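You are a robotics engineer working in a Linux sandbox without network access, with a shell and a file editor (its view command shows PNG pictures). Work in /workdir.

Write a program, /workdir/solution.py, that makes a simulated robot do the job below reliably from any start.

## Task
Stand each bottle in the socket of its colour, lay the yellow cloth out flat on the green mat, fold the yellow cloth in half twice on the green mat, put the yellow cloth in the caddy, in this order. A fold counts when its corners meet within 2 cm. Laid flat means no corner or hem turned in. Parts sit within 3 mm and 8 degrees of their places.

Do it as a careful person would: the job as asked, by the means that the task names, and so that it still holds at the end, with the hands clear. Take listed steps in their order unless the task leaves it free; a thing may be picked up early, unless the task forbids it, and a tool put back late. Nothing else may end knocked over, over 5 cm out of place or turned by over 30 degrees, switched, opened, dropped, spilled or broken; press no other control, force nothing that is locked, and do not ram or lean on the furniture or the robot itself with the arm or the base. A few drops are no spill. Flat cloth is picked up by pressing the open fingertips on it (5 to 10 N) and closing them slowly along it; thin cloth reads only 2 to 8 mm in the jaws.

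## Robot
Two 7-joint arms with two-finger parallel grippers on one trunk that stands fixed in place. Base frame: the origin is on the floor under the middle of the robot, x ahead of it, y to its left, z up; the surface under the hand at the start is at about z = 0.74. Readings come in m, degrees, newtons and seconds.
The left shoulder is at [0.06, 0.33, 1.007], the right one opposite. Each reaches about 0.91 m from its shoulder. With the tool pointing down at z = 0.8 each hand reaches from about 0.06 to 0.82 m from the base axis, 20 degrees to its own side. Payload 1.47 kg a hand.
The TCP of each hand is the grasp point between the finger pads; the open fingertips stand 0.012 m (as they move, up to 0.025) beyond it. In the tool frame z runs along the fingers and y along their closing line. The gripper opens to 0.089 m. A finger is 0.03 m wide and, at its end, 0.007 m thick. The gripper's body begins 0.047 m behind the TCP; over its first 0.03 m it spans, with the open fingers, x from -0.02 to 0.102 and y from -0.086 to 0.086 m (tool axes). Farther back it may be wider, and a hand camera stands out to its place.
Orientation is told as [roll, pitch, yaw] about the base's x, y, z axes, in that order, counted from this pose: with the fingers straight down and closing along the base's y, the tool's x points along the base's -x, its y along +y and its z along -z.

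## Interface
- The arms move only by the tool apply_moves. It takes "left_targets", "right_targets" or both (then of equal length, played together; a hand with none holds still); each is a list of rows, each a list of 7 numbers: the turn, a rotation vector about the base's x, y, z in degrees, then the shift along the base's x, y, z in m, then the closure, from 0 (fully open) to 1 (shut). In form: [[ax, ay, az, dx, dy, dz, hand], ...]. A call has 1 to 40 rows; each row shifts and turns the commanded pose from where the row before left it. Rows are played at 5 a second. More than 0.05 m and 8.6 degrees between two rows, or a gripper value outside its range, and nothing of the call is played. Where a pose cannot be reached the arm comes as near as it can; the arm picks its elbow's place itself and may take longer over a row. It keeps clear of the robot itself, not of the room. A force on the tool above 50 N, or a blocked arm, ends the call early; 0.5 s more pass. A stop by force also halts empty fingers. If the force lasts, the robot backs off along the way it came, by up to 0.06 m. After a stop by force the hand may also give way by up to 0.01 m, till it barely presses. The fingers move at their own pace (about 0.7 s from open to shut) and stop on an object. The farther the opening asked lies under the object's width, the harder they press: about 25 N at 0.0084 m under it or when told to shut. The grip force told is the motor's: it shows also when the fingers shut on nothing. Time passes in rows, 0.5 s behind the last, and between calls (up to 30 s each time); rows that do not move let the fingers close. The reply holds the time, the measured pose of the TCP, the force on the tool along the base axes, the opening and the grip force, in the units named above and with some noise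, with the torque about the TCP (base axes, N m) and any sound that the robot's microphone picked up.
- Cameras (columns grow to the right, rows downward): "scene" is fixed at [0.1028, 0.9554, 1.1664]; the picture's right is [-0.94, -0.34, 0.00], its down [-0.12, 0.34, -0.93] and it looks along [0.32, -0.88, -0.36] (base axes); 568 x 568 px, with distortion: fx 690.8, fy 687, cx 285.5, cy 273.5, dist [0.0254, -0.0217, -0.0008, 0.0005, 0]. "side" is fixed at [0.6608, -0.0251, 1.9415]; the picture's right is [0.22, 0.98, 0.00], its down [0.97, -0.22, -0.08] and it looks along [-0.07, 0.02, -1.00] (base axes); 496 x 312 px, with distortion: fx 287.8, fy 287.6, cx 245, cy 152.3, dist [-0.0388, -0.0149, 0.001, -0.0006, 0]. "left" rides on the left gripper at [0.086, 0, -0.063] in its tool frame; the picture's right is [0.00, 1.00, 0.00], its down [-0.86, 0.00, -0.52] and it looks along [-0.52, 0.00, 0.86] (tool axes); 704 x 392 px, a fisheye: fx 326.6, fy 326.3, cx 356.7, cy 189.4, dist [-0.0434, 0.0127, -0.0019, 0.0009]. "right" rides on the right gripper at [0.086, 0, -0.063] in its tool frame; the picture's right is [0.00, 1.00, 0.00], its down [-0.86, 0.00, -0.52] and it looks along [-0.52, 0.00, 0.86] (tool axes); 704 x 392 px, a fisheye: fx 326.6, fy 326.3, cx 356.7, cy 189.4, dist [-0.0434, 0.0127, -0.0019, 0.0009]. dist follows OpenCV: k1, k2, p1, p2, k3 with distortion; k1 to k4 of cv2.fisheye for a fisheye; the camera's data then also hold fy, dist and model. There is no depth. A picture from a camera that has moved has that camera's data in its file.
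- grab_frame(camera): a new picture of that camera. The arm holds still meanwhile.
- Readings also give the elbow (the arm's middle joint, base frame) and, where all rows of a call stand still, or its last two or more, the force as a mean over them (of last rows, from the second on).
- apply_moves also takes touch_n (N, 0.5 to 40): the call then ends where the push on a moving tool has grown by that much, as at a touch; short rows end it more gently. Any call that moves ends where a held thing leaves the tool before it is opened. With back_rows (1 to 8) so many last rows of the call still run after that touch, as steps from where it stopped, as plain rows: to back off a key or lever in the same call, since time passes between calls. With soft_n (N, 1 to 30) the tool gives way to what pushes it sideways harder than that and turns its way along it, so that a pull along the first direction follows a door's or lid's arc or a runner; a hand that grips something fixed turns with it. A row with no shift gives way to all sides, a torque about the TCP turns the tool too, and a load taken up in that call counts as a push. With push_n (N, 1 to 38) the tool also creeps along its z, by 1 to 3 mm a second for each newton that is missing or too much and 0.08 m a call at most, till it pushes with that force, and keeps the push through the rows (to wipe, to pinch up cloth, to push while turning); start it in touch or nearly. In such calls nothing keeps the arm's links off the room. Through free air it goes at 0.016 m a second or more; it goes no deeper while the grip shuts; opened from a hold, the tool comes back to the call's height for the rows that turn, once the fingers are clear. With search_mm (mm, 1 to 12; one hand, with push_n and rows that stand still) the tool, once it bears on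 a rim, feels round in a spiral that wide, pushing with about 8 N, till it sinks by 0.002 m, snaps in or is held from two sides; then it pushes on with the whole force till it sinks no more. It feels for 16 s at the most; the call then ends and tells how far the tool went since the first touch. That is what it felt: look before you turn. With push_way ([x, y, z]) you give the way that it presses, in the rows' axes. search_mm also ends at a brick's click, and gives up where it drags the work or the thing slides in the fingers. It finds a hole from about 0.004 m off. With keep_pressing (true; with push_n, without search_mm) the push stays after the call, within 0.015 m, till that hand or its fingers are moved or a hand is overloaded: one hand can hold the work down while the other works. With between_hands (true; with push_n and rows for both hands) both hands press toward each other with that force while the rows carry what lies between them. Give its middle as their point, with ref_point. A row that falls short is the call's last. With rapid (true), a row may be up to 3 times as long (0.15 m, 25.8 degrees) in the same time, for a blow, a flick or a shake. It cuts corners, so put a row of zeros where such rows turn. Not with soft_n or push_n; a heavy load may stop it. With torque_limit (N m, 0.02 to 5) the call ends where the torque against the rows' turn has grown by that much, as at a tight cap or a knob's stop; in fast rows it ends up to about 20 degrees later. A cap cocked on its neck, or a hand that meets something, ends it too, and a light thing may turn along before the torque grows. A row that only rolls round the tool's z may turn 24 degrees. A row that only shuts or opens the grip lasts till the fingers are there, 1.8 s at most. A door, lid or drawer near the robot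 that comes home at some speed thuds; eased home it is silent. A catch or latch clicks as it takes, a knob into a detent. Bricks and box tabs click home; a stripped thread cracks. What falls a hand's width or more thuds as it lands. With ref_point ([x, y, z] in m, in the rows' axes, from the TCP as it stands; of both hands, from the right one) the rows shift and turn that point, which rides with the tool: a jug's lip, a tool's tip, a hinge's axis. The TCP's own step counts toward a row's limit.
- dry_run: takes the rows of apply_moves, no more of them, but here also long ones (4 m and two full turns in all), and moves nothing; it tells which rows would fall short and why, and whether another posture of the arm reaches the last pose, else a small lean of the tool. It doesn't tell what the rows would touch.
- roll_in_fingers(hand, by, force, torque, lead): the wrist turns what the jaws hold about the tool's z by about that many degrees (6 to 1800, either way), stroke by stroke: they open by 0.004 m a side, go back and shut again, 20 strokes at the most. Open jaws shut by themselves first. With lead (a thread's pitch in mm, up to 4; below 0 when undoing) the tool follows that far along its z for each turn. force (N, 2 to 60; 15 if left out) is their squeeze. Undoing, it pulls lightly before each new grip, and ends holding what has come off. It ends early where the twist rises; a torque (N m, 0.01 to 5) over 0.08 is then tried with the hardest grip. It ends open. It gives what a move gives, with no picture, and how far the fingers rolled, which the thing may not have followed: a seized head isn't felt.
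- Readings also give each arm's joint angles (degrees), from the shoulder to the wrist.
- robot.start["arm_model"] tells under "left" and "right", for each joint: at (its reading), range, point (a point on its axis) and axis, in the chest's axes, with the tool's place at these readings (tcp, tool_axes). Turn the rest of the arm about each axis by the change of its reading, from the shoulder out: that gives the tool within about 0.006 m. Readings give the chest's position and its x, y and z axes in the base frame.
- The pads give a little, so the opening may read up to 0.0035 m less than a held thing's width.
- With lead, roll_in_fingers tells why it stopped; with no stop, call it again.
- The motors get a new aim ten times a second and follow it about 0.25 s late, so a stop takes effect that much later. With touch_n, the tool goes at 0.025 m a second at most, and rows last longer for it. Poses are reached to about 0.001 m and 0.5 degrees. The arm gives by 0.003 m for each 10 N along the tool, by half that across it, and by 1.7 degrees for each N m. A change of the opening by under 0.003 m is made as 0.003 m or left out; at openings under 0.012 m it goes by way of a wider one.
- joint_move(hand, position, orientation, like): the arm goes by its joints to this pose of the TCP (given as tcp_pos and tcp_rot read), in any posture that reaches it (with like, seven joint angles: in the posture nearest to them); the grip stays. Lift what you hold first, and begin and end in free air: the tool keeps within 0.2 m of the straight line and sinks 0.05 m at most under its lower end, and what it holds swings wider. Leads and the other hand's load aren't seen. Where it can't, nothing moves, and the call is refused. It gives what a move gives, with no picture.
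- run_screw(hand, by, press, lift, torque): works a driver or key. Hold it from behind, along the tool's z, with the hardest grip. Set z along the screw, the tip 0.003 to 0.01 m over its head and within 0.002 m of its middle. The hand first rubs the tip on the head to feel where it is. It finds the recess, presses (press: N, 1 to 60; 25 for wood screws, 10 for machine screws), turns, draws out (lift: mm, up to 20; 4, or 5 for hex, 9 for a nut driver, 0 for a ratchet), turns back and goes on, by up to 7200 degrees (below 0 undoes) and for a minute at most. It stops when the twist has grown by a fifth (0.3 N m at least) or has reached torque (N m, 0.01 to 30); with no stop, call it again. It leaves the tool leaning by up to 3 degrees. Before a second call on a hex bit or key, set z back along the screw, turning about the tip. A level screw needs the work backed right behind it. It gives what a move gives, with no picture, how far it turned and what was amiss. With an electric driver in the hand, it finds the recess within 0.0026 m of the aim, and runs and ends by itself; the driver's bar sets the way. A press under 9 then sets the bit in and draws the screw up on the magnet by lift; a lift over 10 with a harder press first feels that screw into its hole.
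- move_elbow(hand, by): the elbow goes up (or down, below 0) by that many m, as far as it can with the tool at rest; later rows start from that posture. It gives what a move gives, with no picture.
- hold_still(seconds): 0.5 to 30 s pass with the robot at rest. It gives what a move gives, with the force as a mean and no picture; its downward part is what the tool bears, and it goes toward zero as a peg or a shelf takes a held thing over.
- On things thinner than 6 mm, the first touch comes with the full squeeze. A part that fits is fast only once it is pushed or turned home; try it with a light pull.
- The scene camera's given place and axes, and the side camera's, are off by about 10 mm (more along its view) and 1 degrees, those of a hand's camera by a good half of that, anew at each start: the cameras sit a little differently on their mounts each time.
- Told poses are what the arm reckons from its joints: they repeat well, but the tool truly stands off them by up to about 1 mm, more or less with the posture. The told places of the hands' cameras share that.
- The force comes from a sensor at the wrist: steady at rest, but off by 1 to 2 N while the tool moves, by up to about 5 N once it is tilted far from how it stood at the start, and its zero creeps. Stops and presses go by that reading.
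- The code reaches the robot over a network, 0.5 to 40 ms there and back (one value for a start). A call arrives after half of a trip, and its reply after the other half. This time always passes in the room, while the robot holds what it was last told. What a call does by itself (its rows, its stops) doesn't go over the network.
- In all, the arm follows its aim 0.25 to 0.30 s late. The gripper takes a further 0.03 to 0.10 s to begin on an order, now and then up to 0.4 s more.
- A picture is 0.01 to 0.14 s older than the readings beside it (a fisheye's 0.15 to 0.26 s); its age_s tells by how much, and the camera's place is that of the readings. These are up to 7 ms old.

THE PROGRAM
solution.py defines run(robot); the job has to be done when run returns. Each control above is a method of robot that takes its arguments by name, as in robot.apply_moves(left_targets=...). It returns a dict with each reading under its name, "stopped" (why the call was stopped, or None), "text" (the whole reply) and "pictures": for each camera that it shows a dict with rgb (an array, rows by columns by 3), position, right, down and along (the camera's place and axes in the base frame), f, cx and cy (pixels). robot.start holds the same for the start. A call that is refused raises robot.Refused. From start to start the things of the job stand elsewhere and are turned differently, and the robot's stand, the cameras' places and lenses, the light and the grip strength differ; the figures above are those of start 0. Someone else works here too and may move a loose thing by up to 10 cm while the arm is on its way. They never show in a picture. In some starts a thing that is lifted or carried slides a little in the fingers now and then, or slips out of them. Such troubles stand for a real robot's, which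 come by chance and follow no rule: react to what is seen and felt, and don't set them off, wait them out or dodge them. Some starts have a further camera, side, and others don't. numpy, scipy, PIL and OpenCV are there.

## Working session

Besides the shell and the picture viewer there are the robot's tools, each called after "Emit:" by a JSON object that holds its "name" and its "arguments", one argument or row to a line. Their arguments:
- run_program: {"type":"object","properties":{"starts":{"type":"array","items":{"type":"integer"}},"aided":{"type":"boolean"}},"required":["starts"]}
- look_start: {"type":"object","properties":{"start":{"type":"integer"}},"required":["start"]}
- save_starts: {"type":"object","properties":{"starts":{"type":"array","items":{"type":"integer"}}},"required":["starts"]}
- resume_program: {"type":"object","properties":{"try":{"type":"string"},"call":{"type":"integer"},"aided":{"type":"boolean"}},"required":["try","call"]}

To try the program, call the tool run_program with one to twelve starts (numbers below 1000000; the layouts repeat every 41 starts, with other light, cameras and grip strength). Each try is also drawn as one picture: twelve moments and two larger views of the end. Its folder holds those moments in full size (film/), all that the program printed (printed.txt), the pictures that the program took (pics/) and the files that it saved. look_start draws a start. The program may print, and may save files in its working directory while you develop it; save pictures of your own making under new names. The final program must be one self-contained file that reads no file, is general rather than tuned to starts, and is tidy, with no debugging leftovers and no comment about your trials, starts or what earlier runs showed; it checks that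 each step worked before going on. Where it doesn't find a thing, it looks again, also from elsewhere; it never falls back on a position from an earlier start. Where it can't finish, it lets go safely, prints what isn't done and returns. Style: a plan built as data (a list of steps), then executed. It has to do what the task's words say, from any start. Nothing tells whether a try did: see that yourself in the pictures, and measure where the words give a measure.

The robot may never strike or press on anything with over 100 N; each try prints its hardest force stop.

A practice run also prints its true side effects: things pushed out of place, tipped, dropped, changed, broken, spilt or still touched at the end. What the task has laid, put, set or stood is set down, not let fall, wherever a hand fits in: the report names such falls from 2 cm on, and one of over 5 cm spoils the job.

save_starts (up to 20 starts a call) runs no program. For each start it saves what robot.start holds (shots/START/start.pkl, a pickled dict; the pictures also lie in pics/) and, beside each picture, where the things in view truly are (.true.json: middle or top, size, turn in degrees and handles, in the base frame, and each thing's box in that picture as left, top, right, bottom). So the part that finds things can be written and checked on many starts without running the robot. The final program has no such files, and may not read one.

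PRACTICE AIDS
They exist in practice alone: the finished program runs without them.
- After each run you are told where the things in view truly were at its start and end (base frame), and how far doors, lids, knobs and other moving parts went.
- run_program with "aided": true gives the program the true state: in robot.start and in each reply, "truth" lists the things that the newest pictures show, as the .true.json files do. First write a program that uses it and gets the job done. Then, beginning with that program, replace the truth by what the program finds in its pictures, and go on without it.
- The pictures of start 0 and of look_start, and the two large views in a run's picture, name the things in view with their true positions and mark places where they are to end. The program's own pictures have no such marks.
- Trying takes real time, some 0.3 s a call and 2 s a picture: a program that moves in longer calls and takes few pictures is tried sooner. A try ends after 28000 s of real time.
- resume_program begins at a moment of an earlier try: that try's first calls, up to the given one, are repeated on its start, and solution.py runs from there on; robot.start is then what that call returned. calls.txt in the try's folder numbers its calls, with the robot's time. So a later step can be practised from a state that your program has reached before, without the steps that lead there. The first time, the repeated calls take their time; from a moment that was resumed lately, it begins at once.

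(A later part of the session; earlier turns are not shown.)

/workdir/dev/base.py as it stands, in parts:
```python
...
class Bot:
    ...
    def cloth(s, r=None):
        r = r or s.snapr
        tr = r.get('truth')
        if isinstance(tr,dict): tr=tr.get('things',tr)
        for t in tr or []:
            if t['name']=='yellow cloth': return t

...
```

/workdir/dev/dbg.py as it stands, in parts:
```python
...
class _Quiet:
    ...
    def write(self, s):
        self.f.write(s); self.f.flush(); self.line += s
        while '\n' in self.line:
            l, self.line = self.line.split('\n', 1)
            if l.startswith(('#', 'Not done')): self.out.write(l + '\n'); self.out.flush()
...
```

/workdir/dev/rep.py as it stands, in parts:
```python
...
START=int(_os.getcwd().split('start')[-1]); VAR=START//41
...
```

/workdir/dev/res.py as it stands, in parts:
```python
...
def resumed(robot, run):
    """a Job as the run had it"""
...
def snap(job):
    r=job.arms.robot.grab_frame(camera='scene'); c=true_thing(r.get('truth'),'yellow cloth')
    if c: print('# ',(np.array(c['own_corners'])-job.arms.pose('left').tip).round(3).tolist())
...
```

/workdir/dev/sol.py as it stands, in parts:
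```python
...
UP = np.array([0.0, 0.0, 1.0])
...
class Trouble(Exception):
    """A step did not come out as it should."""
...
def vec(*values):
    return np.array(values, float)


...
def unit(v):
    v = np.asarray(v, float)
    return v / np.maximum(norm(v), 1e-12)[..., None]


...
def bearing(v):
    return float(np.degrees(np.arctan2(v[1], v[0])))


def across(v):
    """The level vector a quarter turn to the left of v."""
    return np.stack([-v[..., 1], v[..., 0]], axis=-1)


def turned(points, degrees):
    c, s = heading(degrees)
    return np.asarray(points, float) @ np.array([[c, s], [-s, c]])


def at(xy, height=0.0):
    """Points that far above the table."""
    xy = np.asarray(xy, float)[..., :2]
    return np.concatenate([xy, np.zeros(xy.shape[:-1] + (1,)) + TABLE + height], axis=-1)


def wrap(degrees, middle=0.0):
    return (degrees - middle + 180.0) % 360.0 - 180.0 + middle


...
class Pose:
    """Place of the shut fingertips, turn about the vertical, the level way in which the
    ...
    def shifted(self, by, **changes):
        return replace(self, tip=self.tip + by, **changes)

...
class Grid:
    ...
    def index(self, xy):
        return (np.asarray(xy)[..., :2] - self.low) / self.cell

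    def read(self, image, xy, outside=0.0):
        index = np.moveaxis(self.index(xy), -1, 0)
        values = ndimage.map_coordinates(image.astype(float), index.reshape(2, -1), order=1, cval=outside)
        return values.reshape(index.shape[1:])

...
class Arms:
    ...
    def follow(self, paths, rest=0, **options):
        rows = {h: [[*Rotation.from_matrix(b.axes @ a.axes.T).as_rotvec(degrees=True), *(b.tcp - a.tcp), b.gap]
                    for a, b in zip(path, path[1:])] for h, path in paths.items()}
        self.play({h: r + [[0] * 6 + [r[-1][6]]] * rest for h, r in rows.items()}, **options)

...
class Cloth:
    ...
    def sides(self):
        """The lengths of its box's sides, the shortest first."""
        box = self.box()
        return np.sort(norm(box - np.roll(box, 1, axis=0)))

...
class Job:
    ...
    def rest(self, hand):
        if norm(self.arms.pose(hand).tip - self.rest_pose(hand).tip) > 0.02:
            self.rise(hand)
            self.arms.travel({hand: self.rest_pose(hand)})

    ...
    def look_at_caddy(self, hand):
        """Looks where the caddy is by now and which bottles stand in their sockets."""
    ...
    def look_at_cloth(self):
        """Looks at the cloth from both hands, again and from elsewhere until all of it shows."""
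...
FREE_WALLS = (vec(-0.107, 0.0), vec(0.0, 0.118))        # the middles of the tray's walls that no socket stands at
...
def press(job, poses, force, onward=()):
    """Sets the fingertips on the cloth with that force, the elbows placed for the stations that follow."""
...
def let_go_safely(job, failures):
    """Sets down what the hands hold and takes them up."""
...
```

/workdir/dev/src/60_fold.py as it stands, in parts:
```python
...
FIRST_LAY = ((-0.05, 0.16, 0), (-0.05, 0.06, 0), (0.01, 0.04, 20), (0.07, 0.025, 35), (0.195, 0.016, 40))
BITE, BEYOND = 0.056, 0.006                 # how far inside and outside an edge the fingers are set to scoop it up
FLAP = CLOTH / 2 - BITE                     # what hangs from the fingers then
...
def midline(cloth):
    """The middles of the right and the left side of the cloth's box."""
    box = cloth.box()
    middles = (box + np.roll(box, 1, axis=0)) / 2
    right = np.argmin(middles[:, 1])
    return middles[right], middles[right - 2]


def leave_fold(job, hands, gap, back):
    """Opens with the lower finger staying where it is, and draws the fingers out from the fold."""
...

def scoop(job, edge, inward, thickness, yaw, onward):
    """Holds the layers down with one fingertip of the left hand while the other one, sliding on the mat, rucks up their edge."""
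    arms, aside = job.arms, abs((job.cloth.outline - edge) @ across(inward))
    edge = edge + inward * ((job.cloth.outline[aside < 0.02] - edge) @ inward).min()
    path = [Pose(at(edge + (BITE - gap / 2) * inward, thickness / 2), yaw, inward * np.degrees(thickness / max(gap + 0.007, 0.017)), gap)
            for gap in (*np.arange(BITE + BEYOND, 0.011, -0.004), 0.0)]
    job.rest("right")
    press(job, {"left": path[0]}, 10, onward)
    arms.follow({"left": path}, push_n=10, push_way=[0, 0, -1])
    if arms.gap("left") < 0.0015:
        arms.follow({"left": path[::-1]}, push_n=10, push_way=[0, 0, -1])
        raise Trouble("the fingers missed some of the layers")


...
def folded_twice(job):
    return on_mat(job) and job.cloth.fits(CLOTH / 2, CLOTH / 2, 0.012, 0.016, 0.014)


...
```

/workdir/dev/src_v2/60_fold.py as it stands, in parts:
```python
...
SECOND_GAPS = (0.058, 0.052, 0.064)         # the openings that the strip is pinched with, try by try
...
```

```bash
cd /workdir/dev; cat src/50_spread.py; cat w1.py w2.py w6.py; sed -n '/def fold_second/,$p' src_v2/60_fold.py
```

```text
# ---------------------------------------------------------------- handling the cloth

CORNER_GAP, CORNER_DEPTH = 0.045, 0.016
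HANG = 0.35                                 # fingertips that high hold a hem with the cloth clear of the table


def obstacles(job):
    """Points on the bottles and along the caddy's rim."""
    corners = caddy_corners(job.caddy)
    rim = np.vstack([np.linspace(a, b, 25) for a, b in zip(corners, np.roll(corners, -1, axis=0))])
    return np.vstack([bottle_points(job.bottles), at(rim, RIM), at(rim, RIM / 2)])


def lane(job):
    """The y of the middle of the strip of the mat that the cloth is worked on."""
    left, right = job.mat[1][1], caddy_corners(job.caddy)[:, 1].max()
    return max(left - 0.03 - CLOTH / 2, right + 0.06 + CLOTH / 2)


def pinch_pose(hand, xy, yaw, gap, points):
    """The pose of the open fingertips on the table round xy that leans least, or None."""
    for lean in sorted(range(-36, 37, 4), key=abs):
        pose = Pose(at(xy + heading(yaw) * np.clip(lean / 15, -1, 1) * 0.008, 0.015 * abs(np.sin(np.radians(lean)))),
                    yaw, lean * heading(yaw), gap)
        if slack(hand, pose) > 0.002 and yaw_fits(hand, pose) and clearance(pose, points) > 0.004:
            return pose
    return None


def press(job, poses, force, onward=()):
    """Sets the fingertips on the cloth with that force, the elbows placed for the stations that follow."""
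    arms = job.arms
    if None in poses.values():
        raise Trouble("the hands can't get at the cloth")
    arms.travel({h: above(h, p) for h, p in poses.items()})
    for hand, pose in poses.items():
        arms.tuck(hand, [pose, *(station[hand] for station in onward)])
    arms.go({h: [p.shifted(0.05 * UP), p.shifted(0.014 * UP)] for h, p in poses.items()})
    arms.go({h: p.shifted(0.003 * UP) for h, p in poses.items()}, step=0.004, touch_n=3)
    arms.play({h: [[0] * 6 + [p.gap]] * 3 for h, p in poses.items()}, push_n=force, push_way=[0, 0, -1])


def pinch(job, poses, onward=(), toward=np.zeros(2)):
    """Presses the open fingertips on the cloth and closes them slowly along it; the one toward that way stays put."""
    press(job, poses, 7.5, onward)
    gaps = (*np.arange(max(p.gap for p in poses.values()) - 0.004, 0.011, -0.004), 0.0)
    rows = [[0, 0, 0, *(toward * (0.002 if gap else 0.004)), 0, gap] for gap in gaps]
    job.arms.play({h: rows for h in poses}, push_n=7.5, push_way=[0, 0, -1])
    if not all(job.arms.holds(h) for h in poses):
        raise Trouble("the fingers missed the cloth")


def carry(job, stations, **options):
    """Takes the hands that hold the cloth through these stations."""
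    hands = list(stations[0])
    job.arms.go({h: [reachable(h, replace(s[h], gap=0.0)) for s in stations] for h in hands}, **options)
    if job.arms.lost or not all(job.arms.holds(h) for h in hands):
        raise Trouble("the cloth slipped from the fingers")


def drape(job, hand):
    """Lifts the cloth clear with one hand and lays it down lengthwise in the lane."""
    pose, near, y = job.arms.pose(hand), job.mat[0][0], lane(job) - 0.08 * (hand == "right")
    tips = (at(pose.tip, max(pose.tip[2] - TABLE, 0.3)), at((near + 0.06, y), 0.47), at((near + 0.09, y), 0.34),
            at((near + 0.3, y + 0.02), 0.025))
    job.aim, job.laid_by = vec(near + 0.17, y), []
    carry(job, [{hand: Pose(tip, pose.yaw)} for tip in tips], step=0.03)
    job.arms.set_gap([hand], 0.03, rest=1)


# ---------------------------------------------------------------- spreading the cloth

@dataclass
class Grasp:
    """Both hands' poses at two corners of the cloth, and their yaws once it hangs between them."""
    poses: dict
    yaws: dict
    corners: tuple
    worth: float


def corner_poses(hand, corner, turn, points):
    """Ways to pinch a corner that is then to be turned by about so much: (cost, pose, yaw at the end)."""
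    for end in (90.0 * SIDE[hand], 270.0 * SIDE[hand]):
        for skew in (0, -15, 15, -30, 30):
            centre = corner.place + CORNER_DEPTH * corner.inward
            pose = pinch_pose(hand, centre, end - turn + skew, CORNER_GAP, points)
            if pose:
                yield abs(skew) / 60 + (norm(pose.lean) / 36) ** 2 + 0.3 * (abs(end) > 180), pose, end


def plan_grasp(job, cloth):
    """The most promising two corners that the hands can pinch, or None."""
    points, corners = obstacles(job), [c for c in cloth.corners() if c.promise > -1]
    options = []
    for first, second in permutations(corners, 2):
        held = [any(norm(corner.place - xy) < 0.07 for xy in job.laid_by) for corner in (first, second)]
        worth = first.promise + second.promise + cloth.hem_promise(first, second) - 4 * all(held)
        options += [(worth, first, second, 1), (worth - 1.0, second, first, -1)]
    best = None
    for worth, right, left, face in sorted(options, key=lambda o: -o[0]):
        swing = wrap(90 - bearing(left.place - right.place))
        if abs(swing) > 115 or (best and worth < best.worth):
            continue
        ways = []
        for hand, corner in zip(HANDS, (left, right)):
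            turn = swing + wrap(90 + 90 * face - bearing(corner.inward) - swing, -45 * face * SIDE[hand])
            ways.append(list(corner_poses(hand, corner, turn, points)))
        for (a, p, p_end), (b, q, q_end) in sorted(((x, y) for x in ways[0] for y in ways[1]), key=lambda w: w[0][0] + w[1][0]):
            if min(clearance(p, gripper_points(q)), clearance(q, gripper_points(p))) > 0.02:
                value = worth - a - b - (swing / 115) ** 2
                if not best or value > best.worth:
                    best = Grasp({"left": p, "right": q}, {"left": p_end, "right": q_end}, (left, right), value)
                break
    return best


def between_hands(yaws, x, y, span, height, turn=0, roll=0, lean=0):
    """Poses for the hands that hold a hem across the table: turned outward, leaning inward and back."""
    return {h: reachable(h, Pose(at((x, y + SIDE[h] * span / 2), height), yaws[h] + SIDE[h] * turn,
                                 vec(-lean, -SIDE[h] * roll), 0.0)) for h in HANDS}


def spread(job, grasp):
    """Lifts the cloth by two corners, draws it taut, and pulls it onto the table over the front edge."""
    arms, near, y = job.arms, job.mat[0][0], lane(job)
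    pinch(job, grasp.poses, [between_hands(grasp.yaws, 0.40, y, span, HANG, roll=28) for span in (0.2, 0.38)])
    hem = grasp.poses["left"].tip - grasp.poses["right"].tip
    eased = {h: arms.pose(h).shifted(-0.015 * SIDE[h] * unit(hem)) for h in HANDS}
    carry(job, [{h: p.shifted(lift * UP) for h, p in eased.items()} for lift in (0.02, 0.08)], step=0.03)
    span = np.clip(norm(hem) - 0.04, 0.19, 0.3)
    carry(job, [between_hands(grasp.yaws, 0.40, y, span, HANG, roll=28)])
    carry(job, [between_hands(grasp.yaws, 0.40, y, 0.44, HANG, roll=28)], step=0.003, touch_n=2)
    span = norm(arms.pose("left").tip - arms.pose("right").tip) - 0.008
    y += max(span - CLOTH, 0) / 3
    depth = CLOTH + 0.042 if span < CLOTH + 0.02 else 0.8 * CLOTH
    job.aim = vec(near + depth - CLOTH / 2, y)
    stations = [(-0.05, HANG - 0.03, 0, 28, 0), (-0.05, min(depth, CLOTH) - 0.10, 0, 28, 0), (0.07, 0.11, 20, 20, 5),
                (depth - 0.10, 0.06, 40, 10, -5), (depth - 0.02, 0.03, 45, 0, -25), (depth - 0.03, 0.014, 45, 0, -30)]
    carry(job, [between_hands(grasp.yaws, near + x, y, span, *rest) for x, *rest in stations], step=0.03)
    job.laid_by = [arms.pose(h).tip[:2] for h in HANDS]
    arms.set_gap(HANDS, 0.04, rest=1)
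    arms.go({h: reachable(h, arms.pose(h).shifted(0.06 * UP)) for h in HANDS}, step=0.02)


def shake_out(job, corners, depth, gap):
    """Lifts the cloth by the first of these corners that a hand gets at, else by its middle, and lays it down anew."""
    points = obstacles(job)
    spots = [(c.place + depth * c.inward, bearing(c.inward)) for c in corners]
    spots += [(job.cloth.middle, way) for way in (0, 45, 90, 135)]
    poses = ((hand, pinch_pose(hand, xy, wrap(way + 90 + flip, 180 * SIDE[hand]), gap, points))
             for xy, way in spots for hand in HANDS for flip in (0, 180))
    hand, pose = next(((h, p) for h, p in poses if p), ("left", None))
    job.rest(OTHER[hand])
    pinch(job, {hand: pose})
    drape(job, hand)


def unfold(job):
    """Takes the top layer alone, by a narrow pinch at the loose corner, so that the folds fall open."""
    job.folded, job.spreads = False, []
    shake_out(job, sorted(job.cloth.corners(), key=lambda c: c.place[0]), 0.028, 0.03)


def draw_back(job, length):
    """Presses on the two near corners and draws the cloth toward the robot, so that the far ones trail out flat."""
    cloth, box = job.cloth, job.cloth.box()
    left, right = sorted(box[np.argsort(box[:, 0])[:2]], key=lambda corner: -corner[1])
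    way = across(unit(left - right))
    poses = {h: reachable(h, Pose(at(corner + 0.035 * unit(cloth.middle - corner)), bearing(way * -1) + 90 * SIDE[h], gap=0.0))
             for h, corner in zip(HANDS, (left, right))}
    press(job, poses, 3)
    job.arms.play({h: [[0, 0, 0, *(way * length / 8), 0, 0]] * 8 for h in HANDS}, push_n=3, push_way=[0, 0, -1])


def iron(job, corner, flaw):
    """Holds the cloth down with one fingertip while the other one, as the hand opens, strokes a corner out."""
    arms, inward, points = job.arms, unit(job.cloth.middle - corner), obstacles(job)
    stroke = min(2 * flaw + 0.028, 0.072)
    holding, yaws = corner + (stroke + 0.014) * inward, bearing(inward) + np.arange(-630, 631, 180)
    ends = ((hand, pinch_pose(hand, holding - (0.012 + stroke) / 2 * inward, yaw, 0.012 + stroke, points))
            for hand in HANDS for yaw in sorted(yaws, key=lambda y: abs(y - arms.pose(hand).yaw)))
    hand, end = next(((h, p) for h, p in ends if p), ("left", None))
    job.rest(OTHER[hand])
    job.rise(hand, height=HOVER)
    press(job, {hand: end and end.shifted(np.append(stroke / 2 * inward, 0), gap=0.012)}, 6)
    rows = [[0, 0, 0, *(-0.002 * inward), 0, gap] for gap in np.arange(0.016, end.gap + 0.001, 0.004)]
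    arms.play({hand: rows}, push_n=6, push_way=[0, 0, -1])


def flatten(job):
    """Does what brings the cloth nearer to lying flat."""
    cloth, job.fold_way = job.cloth, None
    if job.folded and cloth.area < 0.7 * CLOTH ** 2:
        return unfold(job)
    if cloth.fits(CLOTH, CLOTH, 0.025, 0.02, 0.045) and job.touch_ups < 3:
        job.touch_ups += 1
        flawed = [(corner, flaw) for corner, flaw in cloth.corner_flaws() if flaw > 0.007]
        room = min(cloth.box()[:, 0].min() - job.mat[0][0] - 0.015, 0.045)
        if room > 0.012 and job.touch_ups == 1:
            draw_back(job, room)
        else:
            for corner, flaw in flawed:
                iron(job, corner, flaw)
        return
    if cloth.area > 0.93 * CLOTH ** 2:
        job.laid_by = []
    job.touch_ups = 0
    job.spreads.append(cloth.area)
    stuck = len(job.spreads) > 3 and max(job.spreads[-3:]) < min(job.spreads[-4] + 0.03 * CLOTH ** 2, 0.93 * CLOTH ** 2)
    grasp = None if stuck else plan_grasp(job, cloth)
    if grasp:
        spread(job, grasp)
    else:
        corners = sorted(cloth.corners(), key=lambda c: -c.promise)
        job.spreads += [0.0] * 3
        shake_out(job, corners[len(job.spreads) % max(len(corners), 1):], CORNER_DEPTH, CORNER_GAP)


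def on_mat(job):
    box = job.cloth.box()
    return ((box > job.mat[0] - 0.008) & (box < job.mat[1] + 0.008)).all()


def lies_flat(job):
    """The more has been tried, the less is asked of the corners' tips."""
    flaw = 0.008 + 0.001 * job.touch_ups + min(0.001 * len(job.spreads), 0.005)
    return on_mat(job) and job.cloth.fits(CLOTH, CLOTH, 0.010, 0.014, flaw)
def shovel(job,way,gap,beyond,t,hand='left',cap=20,force=7.5):
    box, outline = job.cloth.box(), job.cloth.outline
    k = np.argmax(box @ way); out = unit(box[k] - box[k - 2]); corner = box[k] + out * ((outline - box[k]) @ out).max()
    job.rest(OTHER[hand]); yaw=wrap(bearing(out) + 90, 180*SIDE[hand])
    inner=corner+(beyond-gap)*out
    def P(g): return Pose(at(inner+g/2*out,t/2),yaw,-out*min(np.degrees(np.arcsin(min(t/max(g,1e-3),1))),cap),g)
    print('#',corner,out); 
    press(job,{hand:P(gap)},force); snap(job,'pressed')
    job.arms.follow({hand:[P(g) for g in (*np.arange(gap,0.011,-0.004),0.0)]},push_n=force,push_way=[0,0,-1]); snap(job,'shut')
    return P(0),corner,out
def run(robot):
    job=resumed(robot,'045_start%d'%START); job.look_at_cloth(); LAST[0]='stow'; arms=job.arms
    for gap,beyond,t in ((0.056,0.008,0.007),(0.044,0.006,0.007)):
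        pose,corner,out=shovel(job,vec(-1,0),gap,beyond,t)
        def st(*ss): carry(job,[{'left':Pose(at(corner-back*out,h),pose.yaw,-lean*out)} for back,h,lean in ss],step=0.02)
        st((0.05,0.05,0)); snap(job,'lifted'); arms.look('left')
        st((0.15,0.20,0),(0.25,0.23,0)); snap(job,'hang')
        st((0.25,0.20,0),(0.21,0.17,5),(0.11,0.075,20),(0.03,0.02,25)); snap(job,'laid')
        leave_fold(job,['left'],0.03,0.03); job.look_at_cloth()
def fold2(job,yaws,roll,inset,gap,force=7.5):
    arms,near=job.arms,job.mat[0][0]; right,left=midline(job.cloth); way=unit(left-right); turn=bearing(way)-90
    spots={'left':left-inset[0]*way,'right':right+inset[1]*way}; y=job.mat[1][1]-0.23
    def pair(x,y,h,lean=0): return {k:Pose.of(at((x,y+SIDE[k]*span/2),h),Rotation.from_euler('zxy',(yaws[k],-SIDE[k]*roll,lean),degrees=True),yaws[k],0.0) for k in HANDS}
    poses={h:Pose(at(spots[h],0.015*np.sin(np.radians(roll))),yaws[h]+turn,-SIDE[h]*roll*way,gap) for h in HANDS}
    span=norm((poses['left'].tip-poses['right'].tip)[:2])-0.002
    st=[pair(near+x,y,h,l) for x,h,l in FIRST_LAY]
    print('# clear %.3f'%clearance(poses['left'],gripper_points(poses['right'])))
    pinch(job,poses,st); print('# gaps',arms.gap('left'),arms.gap('right'))
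    carry(job,[pair(*(left+right)/2,0.17)],step=0.025); snap(job,'hang')
    carry(job,st[:2],step=0.025); snap(job,'dip')
    carry(job,st[2:],step=0.025); snap(job,'laid'); job.aim=vec(near+0.12,y)
    leave_fold(job,HANDS,0.028,0.035)
def run(robot):
    job=resumed(robot,'045_start%d'%START); job.aim=vec(0.47,0.26); job.look_at_cloth(); LAST[0]='fold_second'
    fold2(job,{'left':270,'right':-270},*{70:(6,(0.025,0.022),0.05),71:(6,(0.03,0.022),0.066),72:(10,(0.035,0.025),0.042)}.get(RUN,(6,(0.025,0.022),0.05))); job.look_at_cloth()
def fold2(job,inset,gap=0.056):
    right, left = midline(job.cloth); forward=-across(unit(left-right)); w=job.cloth.sides()[:2].mean()
    job.rest("right")
    pose = pinch_pose("left", (left + right) / 2-(w/2-inset)*forward, bearing(left - right) + 90, gap, obstacles(job))
    near, y = job.mat[0][0], job.mat[1][1] - 0.06-inset
    st=[{"left": Pose(at((near + x, y), height), 90.0, vec(-lean, 0))} for x, height, lean in FIRST_LAY]
    pinch(job, {"left": pose},st); snap(job,'shut')
    carry(job, [{"left": pose.shifted(0.18 * UP)}], step=0.02,rest=3); snap(job,'up')
    job.aim = vec(near + 0.12, y-0.03)
    carry(job, st[:2], step=0.02,rest=3); snap(job,'dip')
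    carry(job, st[2:], step=0.02); snap(job,'laid')
    leave_fold(job, ["left"], 0.03, 0.035); snap(job,'left')
def run(robot):
    job=resumed(robot,'045_start%d'%START); job.look_at_cloth(); LAST[0]='fold_second'
    fold2(job,{79:0.045,80:0.045}.get(RUN,0.033)); job.look_at_cloth()
def fold_second(job):
    """Lifts the strip by the middle of its fold, so that it hangs by its diagonal, and pulls it onto the mat."""
    arms, (right, left) = job.arms, midline(job.cloth)
    forward, gap = -across(unit(left - right)), SECOND_GAPS[job.pinches % len(SECOND_GAPS)]
    job.pinches, job.relaid = job.pinches + 1, 0
    job.rest("right")
    pose = pinch_pose("left", (left + right) / 2 + (CLOTH / 4 - 0.021) * forward, bearing(forward) + 180, gap, obstacles(job))
    stations = over_the_edge(job, DIAGONAL)
    pinch(job, {"left": pose}, stations)
    if arms.gap("left") > 0.0095:
        arms.play({"left": [[0] * 6 + [g] for g in np.arange(0.016, gap + 0.005, 0.004)]}, push_n=7.5, push_way=[0, 0, -1])
        raise Trouble("the cloth bunched in the fingers")
    carry(job, [{"left": pose.shifted(SECOND_LAY[0][1] * UP, lean=DIAGONAL * forward)}], step=0.02)
    lay_down(job, stations, vec(1, 0))


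def lift_by_corner(job, onward):
    """Takes all four layers at the corner where the folds meet, and lifts until they hang."""
    box, outline = job.cloth.box(), job.cloth.outline
    k = np.argmax(box @ job.fold_way)
    out = unit(box[k] - box[k - 2])
    corner = box[k] + out * ((outline - box[k]) @ out).max()
    job.rest("right")
    pose = pinch_pose("left", corner - 0.01 * out, wrap(bearing(out) + 90, 150), 0.044, obstacles(job))
    pinch(job, {"left": pose}, onward, toward=-out)
    if job.arms.gap("left") < 0.0028:
        job.arms.set_gap(["left"], 0.044, rest=1)
        raise Trouble("the fingers missed some of the layers")
    carry(job, [{"left": Pose(at(corner - back * out, height), pose.yaw, -lean * out)}
                for back, height, lean in ((0.035, 0.05, 10), (0.15, 0.21, 0), (0.17, 0.27, 0))], step=0.02)


def even_out(job):
    """Lets the layers hang straight from the corner that joins them, and lays them down anew."""
    job.relaid += 1
    stations = over_the_edge(job, 0)
    lift_by_corner(job, stations)
    lay_down(job, stations, vec(1, 0))


def folded_once(job):
    return on_mat(job) and job.cloth.fits(CLOTH / 2, CLOTH, 0.012, np.array([0.012, 0.012, 0.018, 0.018]), 0.012)


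def folded_twice(job):
    return on_mat(job) and job.cloth.fits(CLOTH / 2, CLOTH / 2, 0.012, 0.016, 0.014)


def quartered(job):
    """Whether the cloth is folded twice, or near enough to be evened out."""
    rough = job.relaid < 2 and job.cloth.fits(CLOTH / 2, CLOTH / 2, 0.035, 0.06, 0.06)
    return job.fold_way is not None and (rough or folded_twice(job))


# ---------------------------------------------------------------- into the caddy

# The way that lays the hanging cloth along the tray's diagonal: how far from its middle to the free corner, height, lean.
TRAY_LAY = ((-0.115, 0.26, 0), (-0.115, 0.212, 0), (-0.075, 0.178, 5), (0.025, 0.08, 20), (0.10, 0.024, 30))


def stow(job):
    """Brings the folded cloth in over the tray's free corner, and lays it down from the bottles toward that corner."""
    job.look_at_caddy("left")
    way = turned(unit(sum(FREE_WALLS)), job.caddy[2])
    yaw = min(wrap(bearing(way) + vec(90, 270), 150), key=lambda yaw: abs(yaw - 150))
    entry, *stations = [{"left": Pose(at(job.caddy[:2] + along * way, height), yaw, -lean * way)}
                        for along, height, lean in ((0.06, 0.27, 0), *TRAY_LAY)]
    lift_by_corner(job, [entry, *stations])
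    carry(job, [entry], step=0.025)
    lay_down(job, stations, way)


def stowed(job):
    inside = abs(turned(job.cloth.outline - job.caddy[:2], -job.caddy[2])) < TRAY + 0.004
    return inside.all() and job.cloth.fits(CLOTH / 2, CLOTH / 2, 0.014, 0.018, 0.018)
```

```bash
cd /workdir/dev; cat dbg.py rep.py res.py snap.py lim.py s1.py mk.sh; sed -n '1,/def fold_second/p' src_v2/60_fold.py | sed -n '1,20p;/def over_the_edge/,$p'; cat scn.py; ls
```

```text
# ---- development logging (not part of the final program)
import time as _time, pickle as _pickle
_play, _look = Arms.play, Arms.look
_T0 = _time.time()
def _log_play(self, rows, **options):
    t = _time.time(); guess = {}
    for h, r in rows.items():
        q = self.angles(h); tcp, ax = self.chain[h].solve(q)[:2]
        for row in r:
            tcp = tcp + row[3:6]; ax = Rotation.from_rotvec(row[:3], degrees=True).as_matrix() @ ax; q = self.chain[h].track(q, tcp, ax)
        guess[h] = self.chain[h].solve(q)[3][1][1:].round(2)
    try:
        _play(self, rows, **options)
    finally:
        L = self.reply
        x = [l[:100] for l in L['text'].split('\n') if not any(l.startswith(k) for k in ('time_s', 'left_', 'right_', 'chest', 'stops so', 'hardest press', 'left joints allow', 'right joints allow')) and 'as was asked' not in l]
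        if VERBOSE or x:
            print('   . n%d t%.1f r%.0f' % (len(next(iter(rows.values()))), L['time_s'], _time.time() - t),
                  *['%s%s y%.0f l%s F%s g%.1f b%s p%s' % (h[0], self.pose(h).tip.round(4).tolist(), self.pose(h).yaw, self.pose(h).lean.round().tolist(), L[h + '_force'], L[h + '_finger_gap'] * 1000, self.chain[h].solve(self.angles(h))[3][1][1:].round(2), guess[h]) for h in rows],
                  'TOUCH' if self.touched else '', *x)
def _log_look(self, hand):
    r = self.robot.grab_frame(camera=hand)
    self.truth = r.get('truth')
    self.count = getattr(self, 'count', 0) + 1
    v = View(r['pictures'][hand], self.mount[hand]); v.truth = self.truth; v.number = self.count
    if SAVE:
        _pickle.dump(dict(picture=r['pictures'][hand], hand=hand, mount=self.mount[hand].copy(), truth=self.truth, t=self.reply['time_s'],
                          state={k: x for k, x in self.reply.items() if k not in ('pictures', 'truth')}), open('v%03d.pkl' % self.count, 'wb'))
    return v
_tuck = Arms.tuck
def _log_tuck(self, hand, way):
    q = self.angles(hand); t = _time.time(); t0 = self.reply['time_s']
    n = _tuck(self, hand, way)
    if VERBOSE and self.reply['time_s'] != t0:
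        print('   . tuck', hand, q.round().tolist(), self.angles(hand).round().tolist(), self.chain[hand].solve(self.angles(hand))[3].round(2).tolist(), 't%.1f r%.0f' % (self.reply['time_s'], _time.time() - t), self.reply['stopped'] or '')
    return n
Arms.tuck = _log_tuck
Arms.play, Arms.look = _log_play, _log_look
VERBOSE, SAVE = True, True
def true_thing(truth, name):
    if isinstance(truth, dict): truth = truth.get('things', truth)
    return next((t for t in truth or [] if t['name'] == name), None)
def spy(arms, cam='scene'):
    r = arms.robot.grab_frame(camera=cam)
    c = true_thing(r.get('truth'), 'yellow cloth')
    if c: print('   CLOTH', c['own_corners'], c['lies_open'], c['top_z'])
    return c

import sys as _sys
class _Quiet:
    """sends everything to log.txt; only lines that start with # are printed"""
    def __init__(self): self.f = open('log.txt', 'w'); self.out = _sys.stdout; self.line = ''
    def write(self, s):
        self.f.write(s); self.f.flush(); self.line += s
        while '\n' in self.line:
            l, self.line = self.line.split('\n', 1)
            if l.startswith(('#', 'Not done')): self.out.write(l + '\n'); self.out.flush()
    def flush(self): pass
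_sys.stdout = _Quiet()
np.set_printoptions(suppress=True, precision=4, linewidth=200)
def revive(robot, run):
    """a Job with the mounts and caddy of an earlier run"""
    import glob, re
    job = Job(robot)
    for f in sorted(glob.glob('/workdir/runs/%s/v*.pkl' % run))[8:]:
        d = _pickle.load(open(f, 'rb')); job.arms.mount[d['hand']][:] = d['mount']
    return job
def which(robot, runs):
    """the earlier run that this resumed one continues"""
    import os
    s = os.getcwd().split('start')[-1]
    return next(r for r in runs if r.endswith('start' + s))
# ---- reports for development
import os as _os
START=int(_os.getcwd().split('start')[-1]); VAR=START//41
NAMES={'blue':'bike wash bottle','green':'wet lube bottle','orange':'chain cleaner bottle','white':'dry lube bottle','purple':'frame polish bottle','red':'tyre sealant bottle'}
_lac=Job.look_at_cloth; LAST=['start']
def _rep(job):
    n0=getattr(job.arms,'count',0)
    _lac(job); c=job.cloth; t=true_thing(job.arms.truth,'yellow cloth')
    o='# look %d%s %s A%.2f'%(job.arms.count,'+'*((job.arms.count-n0)//2-1),LAST[0],c.area/CLOTH**2)
    if c.area>0.9*CLOTH**2 or LAST[0][:4] in('fold','stow','put_','even'): o+=' box %s f%d'%(' '.join('%d'%round(x*1000) for x in c.sides()),round(c.flaw()*1000))
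    if t:
        k=np.array(t['own_corners']); P=[(i,j) for i in range(4) for j in range(i)]
        d=np.sort([norm(k[i]-k[j]) for i,j in P]); e=np.sort([norm((k[i]-k[j])[:2]) for i,j in P]); I=lambda v:' '.join('%d'%round(x*1000) for x in v)
        o+=' |%.2f z %s'%(t['lies_open'],I(k[:,2]-0.74))
        if LAST[0]=='fold_first': o+=' d %s'%I(d[:2])
        elif LAST[0] in('fold_second','stow','put_caddy_back','even_out'): o+=' d %s xy %s'%(I(d[-1:]),I(e[-1:]))
        elif t['lies_open']>0.9: o+=' d %s'%I(d[[0,1,4,5]])
    print(o+' t%d'%job.arms.reply['time_s'])
Job.look_at_cloth=_rep
def _named(f):
    def g(job,*a):
        LAST[0]=f.__name__; print('==',f.__name__,'call?',job.arms.reply['time_s'])
        try: return f(job,*a)
        except Trouble as e: print('# TROUBLE',f.__name__,str(e)[:70],'t%d'%job.arms.reply['time_s']); raise
    g.__name__=f.__name__; return g
_spread=spread
def spread(job,g):
    LAST[0]='spread'; t=true_thing(job.arms.truth,'yellow cloth')
    if t:
        k=np.array(t['own_corners'])[:,:2]; LAST[0]+='(%s)'%','.join('%d'%np.argmin(norm(k-c.place))+('' if norm(k-c.place).min()<0.012 else '?') for c in g.corners)
    _spread(job,g)
unfold=_named(unfold); draw_back=_named(draw_back); iron=_named(iron); shake_out=_named(shake_out)
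_survey=survey
def survey(job):
    try: _survey(job)
    except Trouble as e: print('# TROUBLE survey',e,[b.name for b in job.bottles]); raise
_fit_caddy=fit_caddy
def fit_caddy(v,*a):
    r=_fit_caddy(v,*a); print('   caddy',r,len(v)); return r
def replan(): 
    global PLAN
    PLAN=tuple(replace(s,do=_named(globals()[s.do.__name__]),done=globals()[s.done.__name__]) for s in PLAN)
_run=run
def run(robot):
    replan(); _run(robot); print('# real %.0f'%(_time.time()-_T0))
def bottles_stand(job): return True
def resumed(robot, run):
    """a Job as the run had it"""
    import glob
    job=revive(robot,run); job.arms.truth=None
    ds=[_pickle.load(open(f,'rb')) for f in sorted(glob.glob('/workdir/runs/%s/v*.pkl'%run))[:8]]
    views=[View(d['picture'],job.arms.mount[d['hand']]) for d in ds]
    job.caddy=job.home=fit_caddy(views,spot_caddy(views[:2]))[0]; job.mat=find_mat(views[:2]); job.bottles=find_bottles(views[2:],job.caddy[:2],0.3)
    job.aim=vec(job.mat[0][0]+0.13,lane(job))
    return job
def snap(job):
    r=job.arms.robot.grab_frame(camera='scene'); c=true_thing(r.get('truth'),'yellow cloth')
    if c: print('# ',(np.array(c['own_corners'])-job.arms.pose('left').tip).round(3).tolist())
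RUN=int(_os.getcwd().split('/')[-1].split('_')[0]) if _os.getcwd().split('/')[-1][0].isdigit() else 0
def corners_now(job):
    r=job.arms.robot.grab_frame(camera='scene'); c=true_thing(r.get('truth'),'yellow cloth')
    return None if not c else np.array(c['own_corners'])
def snap(job,tag,hand='left'):
    k=corners_now(job); p=job.arms.pose(hand)
    if k is not None: print('# ',tag,'g%.1f'%(job.arms.gap(hand)*1000),*[','.join('%d'%round(1000*x) for x in c-p.tip) for c in k],'D%d'%(1000*norm(k[:,None]-k).max()))
PLAN=tuple(replace(s,tries=n) for s,n in zip(PLAN,(12,2,9,2,3,2,2)))
def bottles_stand(job): return len(job.bottles)==6
def has_room(job): return True
def caddy_is_back(job): return folded_twice(job)
#!/bin/bash
# mk.sh [extra files]: build dev/sol.py from the parts; with extras also solution.py = parts + extras
cd /workdir; cat dev/src/*.py > dev/sol.py
if [ $# -gt 0 ]; then cat dev/sol.py dev/dbg.py "$@" > solution.py; fi


# ---------------------------------------------------------------- folding the cloth

# The ways of the fingertips that pull two hanging halves over the front edge onto the mat: x from it, height, lean.
FIRST_LAY = ((-0.05, 0.16, 0), (-0.05, 0.06, 0), (0.01, 0.04, 20), (0.07, 0.025, 35), (0.195, 0.016, 40))
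SECOND_LAY = ((-0.07, 0.235, 10), (-0.07, 0.125, 15), (0.01, 0.055, 20), (0.07, 0.028, 35), (0.25, 0.02, 35))
SECOND_GAPS = (0.058, 0.052, 0.064)         # the openings that the strip is pinched with, try by try
DIAGONAL = 38                               # the hand's tilt at which the strip hangs by its diagonal


def midline(cloth):
    """The middles of the right and the left side of the cloth's box."""
    box = cloth.box()
    middles = (box + np.roll(box, 1, axis=0)) / 2
    right = np.argmin(middles[:, 1])
    return middles[right], middles[right - 2]


def leave_fold(job, hands, gap, back):
def over_the_edge(job, slant):
    """The left hand's stations that lay down a cloth hanging by its diagonal; the hand is tilted sideways by slant."""
    near, y = job.mat[0][0], job.mat[1][1] - 0.15
    return [{"left": Pose.of(at((near + x, y), height), Rotation.from_euler("zxy", (90, -slant, lean), degrees=True), 90)}
            for x, height, lean in SECOND_LAY]


def lay_down(job, stations, way):
    """Lets the hanging cloth come to rest at the first station, lays it down that way and lets go."""
    job.aim = stations[-1]["left"].tip[:2] - 0.1 * way
    carry(job, stations[:1], step=0.02, rest=6)
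    carry(job, stations[1:], step=0.02)
    job.fold_way = way
    leave_fold(job, ["left"], 0.028, 0.03)


def fold_second(job):
import glob,cv2,sys,json,numpy as np
from mont import mont
# scn.py cols runs...: the scene pictures, cut round the yellow cloth
ims=[]
for r in sys.argv[2:]:
  for f in sorted(glob.glob('/workdir/runs/%s/pics/*scene.png'%r)):
    if '/000' in f: continue
    im=cv2.imread(f); h=cv2.cvtColor(im,cv2.COLOR_BGR2HSV); m=((abs(h[...,0].astype(int)-23)<5)&(h[...,1]>175)).astype(np.uint8)
    n,l,st,c=cv2.connectedComponentsWithStats(m); c=c[1+np.argmax(st[1:,4])] if n>1 else (284,284)
    x,y=[int(np.clip(v-130,0,im.shape[1-i]-260)) for i,v in enumerate(c)]
    ims.append(cv2.resize(im[y:y+260,x:x+260],None,fx=1.3,fy=1.3,interpolation=cv2.INTER_CUBIC))
mont(ims,'m1.png',int(sys.argv[1]))
a1.py
a2.py
a3.py
a4.py
a5.py
a6.py
a7.py
a8.py
a9.py
b1.py
b2.py
b3.py
b4.py
b5.py
b6.py
b7.py
b8.py
b9.py
base.py
both.py
c1.py
c2.py
c3.py
c4.py
c5.py
dbg.py
geo.py
kin.py
last.sh
lim.py
m1.png
m2.png
mk.sh
mock.py
mont.py
off.py
rep.py
res.py
s1.py
sc.py
scn.py
smoke.py
smoke2.py
snap.py
sol.py
src
src_v1
src_v2
summ.py
t1.py
t10.py
t11.py
t12.py
t13.py
t14.py
t15.py
t16.py
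t17.py
t18.py
t19.py
t2.py
t20.py
t21.py
t22.py
t23.py
t24.py
t3.py
t4.py
t5.py
t6.py
t7.py
t8.py
t9.py
top.py
u1.py
u2.py
u3.py
u4.py
u5.py
u6.py
u7.py
u8.py
u9.py
v1.py
v2.py
v3.py
v4.py
v5.py
v6.py
v7.py
w1.py
w2.py
w3.py
w4.py
w5.py
w6.py
```

```bash
cd /workdir/dev; cp src/60_fold.py old_60_scoop.py; python3 - <<'E'
s=open('src/60_fold.py').read()
a=s.index('BITE, BEYOND'); b=s.index('def midline')
s=s[:a]+'''SECOND_GAPS = (0.055, 0.061, 0.05)          # the openings that the strip is pinched with, try by try
INSET = 0.045                               # how far from its open side


'''+s[b:]
a=s.index('def scoop'); b=s.index('def folded_once')
s=s[:a]+'''def pinch_layers(job, path, thinnest, thickest, onward):
    """Closes the left hand along the cloth through these poses. Smooths the ruck out again unless it is as thick as all layers."""
    arms, pushing = job.arms, dict(push_n=7.5, push_way=[0, 0, -1])
    job.rest("right")
    press(job, {"left": path[0]}, 7.5, onward)
    arms.follow({"left": path}, **pushing)
    if not thinnest < arms.gap("left") < thickest:
        wider = [replace(path[0], gap=gap) for gap in np.arange(path[0].gap + 0.004, 0.08, 0.004)]
        arms.follow({"left": path[::-1] + wider}, **pushing)
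        raise Trouble("the fingers did not get all layers")


def closing(gap):
    return (*np.arange(gap, 0.011, -0.004), 0.0)


def fold_second(job):
    """Lifts the strip by its midline, near the open side, and pulls the two halves onto the mat together."""
    (right, left), gap = midline(job.cloth), SECOND_GAPS[job.pinches % len(SECOND_GAPS)]
    job.pinches += 1
    inward = -across(unit(left - right))
    pose = Pose(at((left + right) / 2 - (job.cloth.sides()[:2].mean() / 2 - INSET) * inward), bearing(inward) + 180)
    near, y = job.mat[0][0], job.mat[1][1] - 0.06 - INSET
    stations = [{"left": Pose(at((near + x, y), height), 90.0, vec(-lean, 0))} for x, height, lean in FIRST_LAY]
    pinch_layers(job, [replace(pose, gap=g) for g in closing(gap)], 0.0035, 0.0095, stations)
    carry(job, [{"left": pose.shifted(0.18 * UP)}], step=0.02, rest=3)
    job.aim = vec(near + 0.12, y - 0.03)
    carry(job, stations[:2], step=0.02, rest=3)
    carry(job, stations[2:], step=0.02)
    leave_fold(job, ["left"], 0.03, 0.035)


'''+s[b:]
a=s.index('def stow(job)'); b=s.index('def stowed')
s=s[:a]+'''# The way that lays the hanging cloth along the tray's diagonal: how far from its middle to the free corner, height, lean.
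TRAY_LAY = ((-0.115, 0.26, 0), (-0.115, 0.19, 0), (-0.075, 0.16, 5), (0.015, 0.07, 20), (0.082, 0.022, 25))
BITE = 0.05                                 # the opening that gathers the corners


def stow(job):
    """Takes the cloth by its four corners, and lays it down in the tray from the bottles toward the free corner."""
    job.look_at_caddy("left")
    box, way = job.cloth.box(), turned(unit(sum(FREE_WALLS)), job.caddy[2])
    k = np.argmax(box @ (-1, 1))
    out = unit(box[k] - box[k - 2])
    inner = box[k] + out * (((job.cloth.outline - box[k]) @ out).max() + 0.007 - BITE)
    path = [Pose(at(inner + gap / 2 * out, 0.0035), bearing(out) % 360 + 90, -out * min(0.4 / max(gap, 0.001), 20), gap)
            for gap in closing(BITE)]
    yaw = min(wrap(bearing(way) + vec(90, 270), 180), key=lambda yaw: abs(yaw - 180))
    entry, *stations = [{"left": Pose(at(job.caddy[:2] + along * way, height), yaw, -lean * way)}
                        for along, height, lean in ((0.06, 0.27, 0), *TRAY_LAY)]
    lifted = [{"left": Pose(at(inner - back * out, height), path[0].yaw)} for back, height in ((0.01, 0.05), (0.11, 0.2), (0.13, 0.27))]
    pinch_layers(job, path, 0.0028, 0.02, [*lifted, entry, *stations])
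    carry(job, [*lifted, entry], step=0.02)
    job.aim = job.caddy[:2]
    carry(job, stations[:1], step=0.02, rest=6)
    carry(job, stations[1:], step=0.02)
    leave_fold(job, ["left"], 0.028, 0.03)


'''+s[b:]
open('src/60_fold.py','w').write(s)
E
cat > x1.py <<'E'
_carry=carry
def carry(job,st,**o):
    _carry(job,st,**o); snap(job,'c')
_pl=pinch_layers
def pinch_layers(job,*a):
    try: _pl(job,*a)
    finally: print('# pinched',job.arms.gap('left'))
def run(robot):
    job=resumed(robot,'045_start%d'%START); job.look_at_cloth()
    for _ in range(3):
        try: LAST[0]='fold_second'; fold_second(job); job.look_at_cloth(); break
        except Trouble as e: print('# ',e); let_go_safely(job,(Trouble,)); job.look_at_cloth()
    if folded_twice(job):
        LAST[0]='stow'; stow(job); job.look_at_cloth()
E
./mk.sh dev/rep.py dev/res.py dev/snap.py dev/x1.py; python3 smoke2.py 055_start115 'job.look_at_cloth():33,34' 'fold_second(job):' 2>&1 | tail -5; cat smoke2.py
```

```text
# look 10 start A0.53 |0.53 z 3 5 1 1 t0
# job.look_at_cloth() None 1 left 0
# pinched 0.004
# fold_second(job) None 11 left 0
# smoke: calls 21 tucks 5 out 0.44
# smoke2.py RUN 'step:picture numbers' ...: runs single steps of solution.py on the stand-in with that run's pictures
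import os,sys,runpy,traceback,types
from mock import *
rr=sys.argv[1]; r=Mock(); P=lambda n: pickle.load(open('/workdir/runs/%s/v%03d.pkl'%(rr,int(n)),'rb'))
os.makedirs('/tmp/smoke_start'+rr.split('start')[1],exist_ok=True); os.chdir('/tmp/smoke_start'+rr.split('start')[1])
S=types.ModuleType('S'); sys.modules['S']=S; exec(compile(open('/workdir/solution.py').read(),'solution.py','exec'),S.__dict__)
job=S.Job(r); r.frames=[P(n) for n in range(1,9)]; S.survey(job)
for a in sys.argv[2:]:
    name,nums=a.rsplit(':',1); r.frames=[P(n) for n in nums.split(',') if n]; c=r.calls
    try: print('#',name,eval(name,S.__dict__,dict(job=job,r=r)),r.calls-c,'left',len(r.frames))
    except Exception as e: print('#',name,'RAISED',repr(e)); isinstance(e,S.Trouble) or traceback.print_exc()
print('# smoke: calls',r.calls,'tucks',r.tucks,'out %.2f'%r.out)
```

Emit:
{"name": "resume_program", "arguments": {
  "try": "runs/045_start83",
  "call": 75,
  "aided": true
}}

```text
start 83: the program ran to its end; ended at 243 s after 49 calls; force stops 0; side effects: none; picture: runs/081_start83/film.png
truly, at the start (base frame, m): bike wash bottle middle [0.368, -0.117, 0.803], turned -110.0 degrees; wet lube bottle middle [0.36, -0.039, 0.799], turned -97.0 degrees; chain cleaner bottle middle [0.37, 0.035, 0.798], turned -84.0 degrees; dry lube bottle middle [0.472, 0.037, 0.799], turned -70.0 degrees; frame polish bottle middle [0.465, -0.035, 0.794], turned -70.0 degrees; tyre sealant bottle middle [0.474, -0.115, 0.801], turned -70.0 degrees; yellow cloth middle [0.503, 0.299, 0.76], its own corners [[0.525, 0.154, 0.741], [0.514, 0.3, 0.741], [0.388, 0.401, 0.741], [0.598, 0.312, 0.741]], 30% lying open; green mat top [0.56, 0.125, 0.74], turned -90.0 degrees; caddy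 top [0.425, -0.041, 0.744], turned -90.0 degrees; folded red jersey middle [0.455, -0.375, 0.771], turned -89.0 degrees; care caddy middle [0.46, -0.075, 0.755], turned -90.0 degrees; folded red jersey middle [0.465, -0.37, 0.75], turned -91.0 degrees
truly, at the end (base frame, m): bike wash bottle middle [0.368, -0.117, 0.803], turned -110.0 degrees; wet lube bottle middle [0.36, -0.039, 0.799], turned -97.0 degrees; chain cleaner bottle middle [0.37, 0.035, 0.798], turned -84.0 degrees; dry lube bottle middle [0.472, 0.037, 0.799], turned -70.0 degrees; frame polish bottle middle [0.465, -0.035, 0.794], turned -70.0 degrees; tyre sealant bottle middle [0.474, -0.115, 0.801], turned -70.0 degrees; yellow cloth middle [0.421, 0.384, 0.749], its own corners [[0.35, 0.449, 0.748], [0.36, 0.401, 0.741], [0.346, 0.444, 0.741], [0.345, 0.441, 0.743]], 23% lying open; green mat top [0.56, 0.125, 0.74], turned -90.0 degrees; caddy top [0.425, -0.041, 0.744], turned -90.0 degrees; new bearing middle [0.588, 0.613, 0.762], turned -90.0 degrees; care caddy middle [0.46, -0.075, 0.755], turned -90.0 degrees; scrap tin middle [0.675, 0.575, 0.754], turned -90.0 degrees
# look 2 start A0.53 |0.50 z 8 8 9 1 t152
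# pinched 0.0795
#  the fingers did not get all layers
# look 4 fold_second A0.53 box 156 159 313 320 f6 |0.51 z 9 8 9 1 d 316 xy 316 t180
# pinched 0.0767
#  the fingers did not get all layers
# look 6 fold_second A0.53 box 156 159 309 322 f6 |0.50 z 8 7 9 1 d 318 xy 318 t206
# pinched 0.0092
#  c g4.0 -59,-17,-136 -43,7,-128 -53,4,-142 -46,-9,-144 D29
#  c g4.0 -20,52,-137 30,-8,-120 -1,47,-144 -13,41,-145 D79
#  c g4.0 -138,55,-9 -128,8,-15 -143,51,-15 -143,48,-13 D48
# look 8 fold_second A0.22 box 127 140 156 182 f17 |0.23 z 8 1 1 3 d 50 xy 49 t242
```

Emit:
{"name": "resume_program", "arguments": {
  "try": "runs/045_start44",
  "call": 68,
  "aided": true
}}

```text
start 44: the program crashed; ended at 265 s after 59 calls; force stops 1, the hardest at 60 N; side effects: care chain cleaner is still touched; care cloth is still touched; picture: runs/082_start44/film.png
truly, at the start (base frame, m): bike wash bottle middle [0.318, -0.117, 0.803], turned -110.0 degrees; wet lube bottle middle [0.31, -0.039, 0.799], turned -97.0 degrees; chain cleaner bottle middle [0.32, 0.035, 0.798], turned -84.0 degrees; dry lube bottle middle [0.422, 0.037, 0.799], turned -70.0 degrees; frame polish bottle middle [0.415, -0.035, 0.794], turned -70.0 degrees; tyre sealant bottle middle [0.424, -0.115, 0.801], turned -70.0 degrees; yellow cloth middle [0.466, 0.319, 0.761], its own corners [[0.502, 0.196, 0.743], [0.498, 0.315, 0.741], [0.348, 0.428, 0.741], [0.551, 0.316, 0.746]], 30% lying open; green mat top [0.51, 0.125, 0.74], turned -90.0 degrees; caddy top [0.375, -0.041, 0.744], turned -90.0 degrees; folded red jersey middle [0.405, -0.375, 0.771], turned -89.0 degrees; folded red jersey middle [0.415, -0.371, 0.75], turned -91.0 degrees; care caddy middle [0.41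, -0.075, 0.755], turned -90.0 degrees
truly, at the end (base frame, m): bike wash bottle middle [0.318, -0.117, 0.803], turned -110.0 degrees; wet lube bottle middle [0.31, -0.039, 0.799], turned -97.0 degrees; chain cleaner bottle middle [0.319, 0.04, 0.799], turned -83.0 degrees; dry lube bottle middle [0.422, 0.037, 0.799], turned -70.0 degrees; frame polish bottle middle [0.415, -0.035, 0.794], turned -70.0 degrees; tyre sealant bottle middle [0.424, -0.115, 0.801], turned -70.0 degrees; yellow cloth middle [0.382, -0.086, 0.789], its own corners [[0.363, -0.017, 0.823], [0.377, -0.032, 0.763], [0.352, -0.031, 0.815], [0.351, -0.03, 0.819]], 14% lying open; green mat top [0.51, 0.125, 0.74], turned -90.0 degrees; caddy top [0.375, -0.041, 0.744], turned -90.0 degrees; care caddy middle [0.41, -0.075, 0.755], turned -90.0 degrees; folded red jersey middle [0.405, -0.375, 0.771], turned -89.0 degrees; folded red jersey middle [0.415, -0.371, 0.75], turned -91.0 degrees
# look 2 start A0.53 |0.53 z 8 9 9 1 t148
# pinched 0.0795
#  the fingers did not get all layers
# look 4 fold_second A0.53 box 157 159 314 318 f7 |0.53 z 8 8 9 1 d 315 xy 315 t172
# pinched 0.0777
#  the fingers did not get all layers
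# look 6 fold_second A0.53 box 158 159 312 317 f6 |0.52 z 8 8 9 1 d 315 xy 315 t195
# pinched 0.007
#  c g4.1 -65,-16,-132 -29,20,-131 -50,5,-142 -43,-14,-139 D50
#  c g3.7 -28,47,-136 9,10,-133 -4,34,-146 -26,26,-141 D52
#  c g3.7 -128,71,-11 -130,28,-15 -138,56,-15 -137,55,-10 D43
# look 8 fold_second A0.26 box 150 158 160 169 f10 |0.26 z 6 1 1 6 d 43 xy 43 t227
# pinched 0.0052
#  c g3.7 2,3,8 0,103,-250 -11,-8,0 -11,-9,5 D278
#  c g3.7 2,3,8 -69,120,-231 -10,-8,0 -11,-9,5 D275
Traceback (most recent call last):
  File "solution.py", line 1771, in run
    LAST[0]='stow'; stow(job); job.look_at_cloth()
                    ~~~~^^^^^
  File "solution.py", line 1529, in stow
    carry(job, stations[1:], step=0.02)
    ~~~~~^^^^^^^^^^^^^^^^^^^^^^^^^^^^^^
  File "solution.py", line 1760, in carry
    _carry(job,st,**o); snap(job,'c')
    ~~~~~~^^^^^^^^^^^^
  File "solution.py", line 1246, in carry
    job.arms.go({h: [reachable(h, replace(s[h], gap=0.0)) for s in stations] for h in hands}, **options)
    ~~~~~~~~~~~^^^^^^^^^^^^^^^^^^^^^^^^^^^^^^^^^^^^^^^^^^^^^^^^^^^^^^^^^^^^^^^^^^^^^^^^^^^^^^^^^^^^^^^^^
  File "solution.py", line 438, in go
    self.follow(self.paths(ways, step, turn), **options)
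    ~~~~~~~~~~~^^^^^^^^^^^^^^^^^^^^^^^^^^^^^^^^^^^^^^^^^
  File "solution.py", line 434, in follow
    self.play({h: r + [[0] * 6 + [r[-1][6]]] * rest for h, r in rows.items()}, **options)
    ~~~~~~~~~^^^^^^^^^^^^^^^^^^^^^^^^^^^^^^^^^^^^^^^^^^^^^^^^^^^^^^^^^^^^^^^^^^^^^^^^^^^^
  File "solution.py", line 1633, in _log_play
    _play(self, rows, **options)
    ~~~~~^^^^^^^^^^^^^^^^^^^^^^^
  File "solution.py", line 416, in play
    raise Trouble(self.reply["stopped"])
<run_path>.Trouble: stopped in row 18 (left hand): the force on the tool passed its limit at 60 N (the readings are from after the stop); the commanded pose is now the measured one
```

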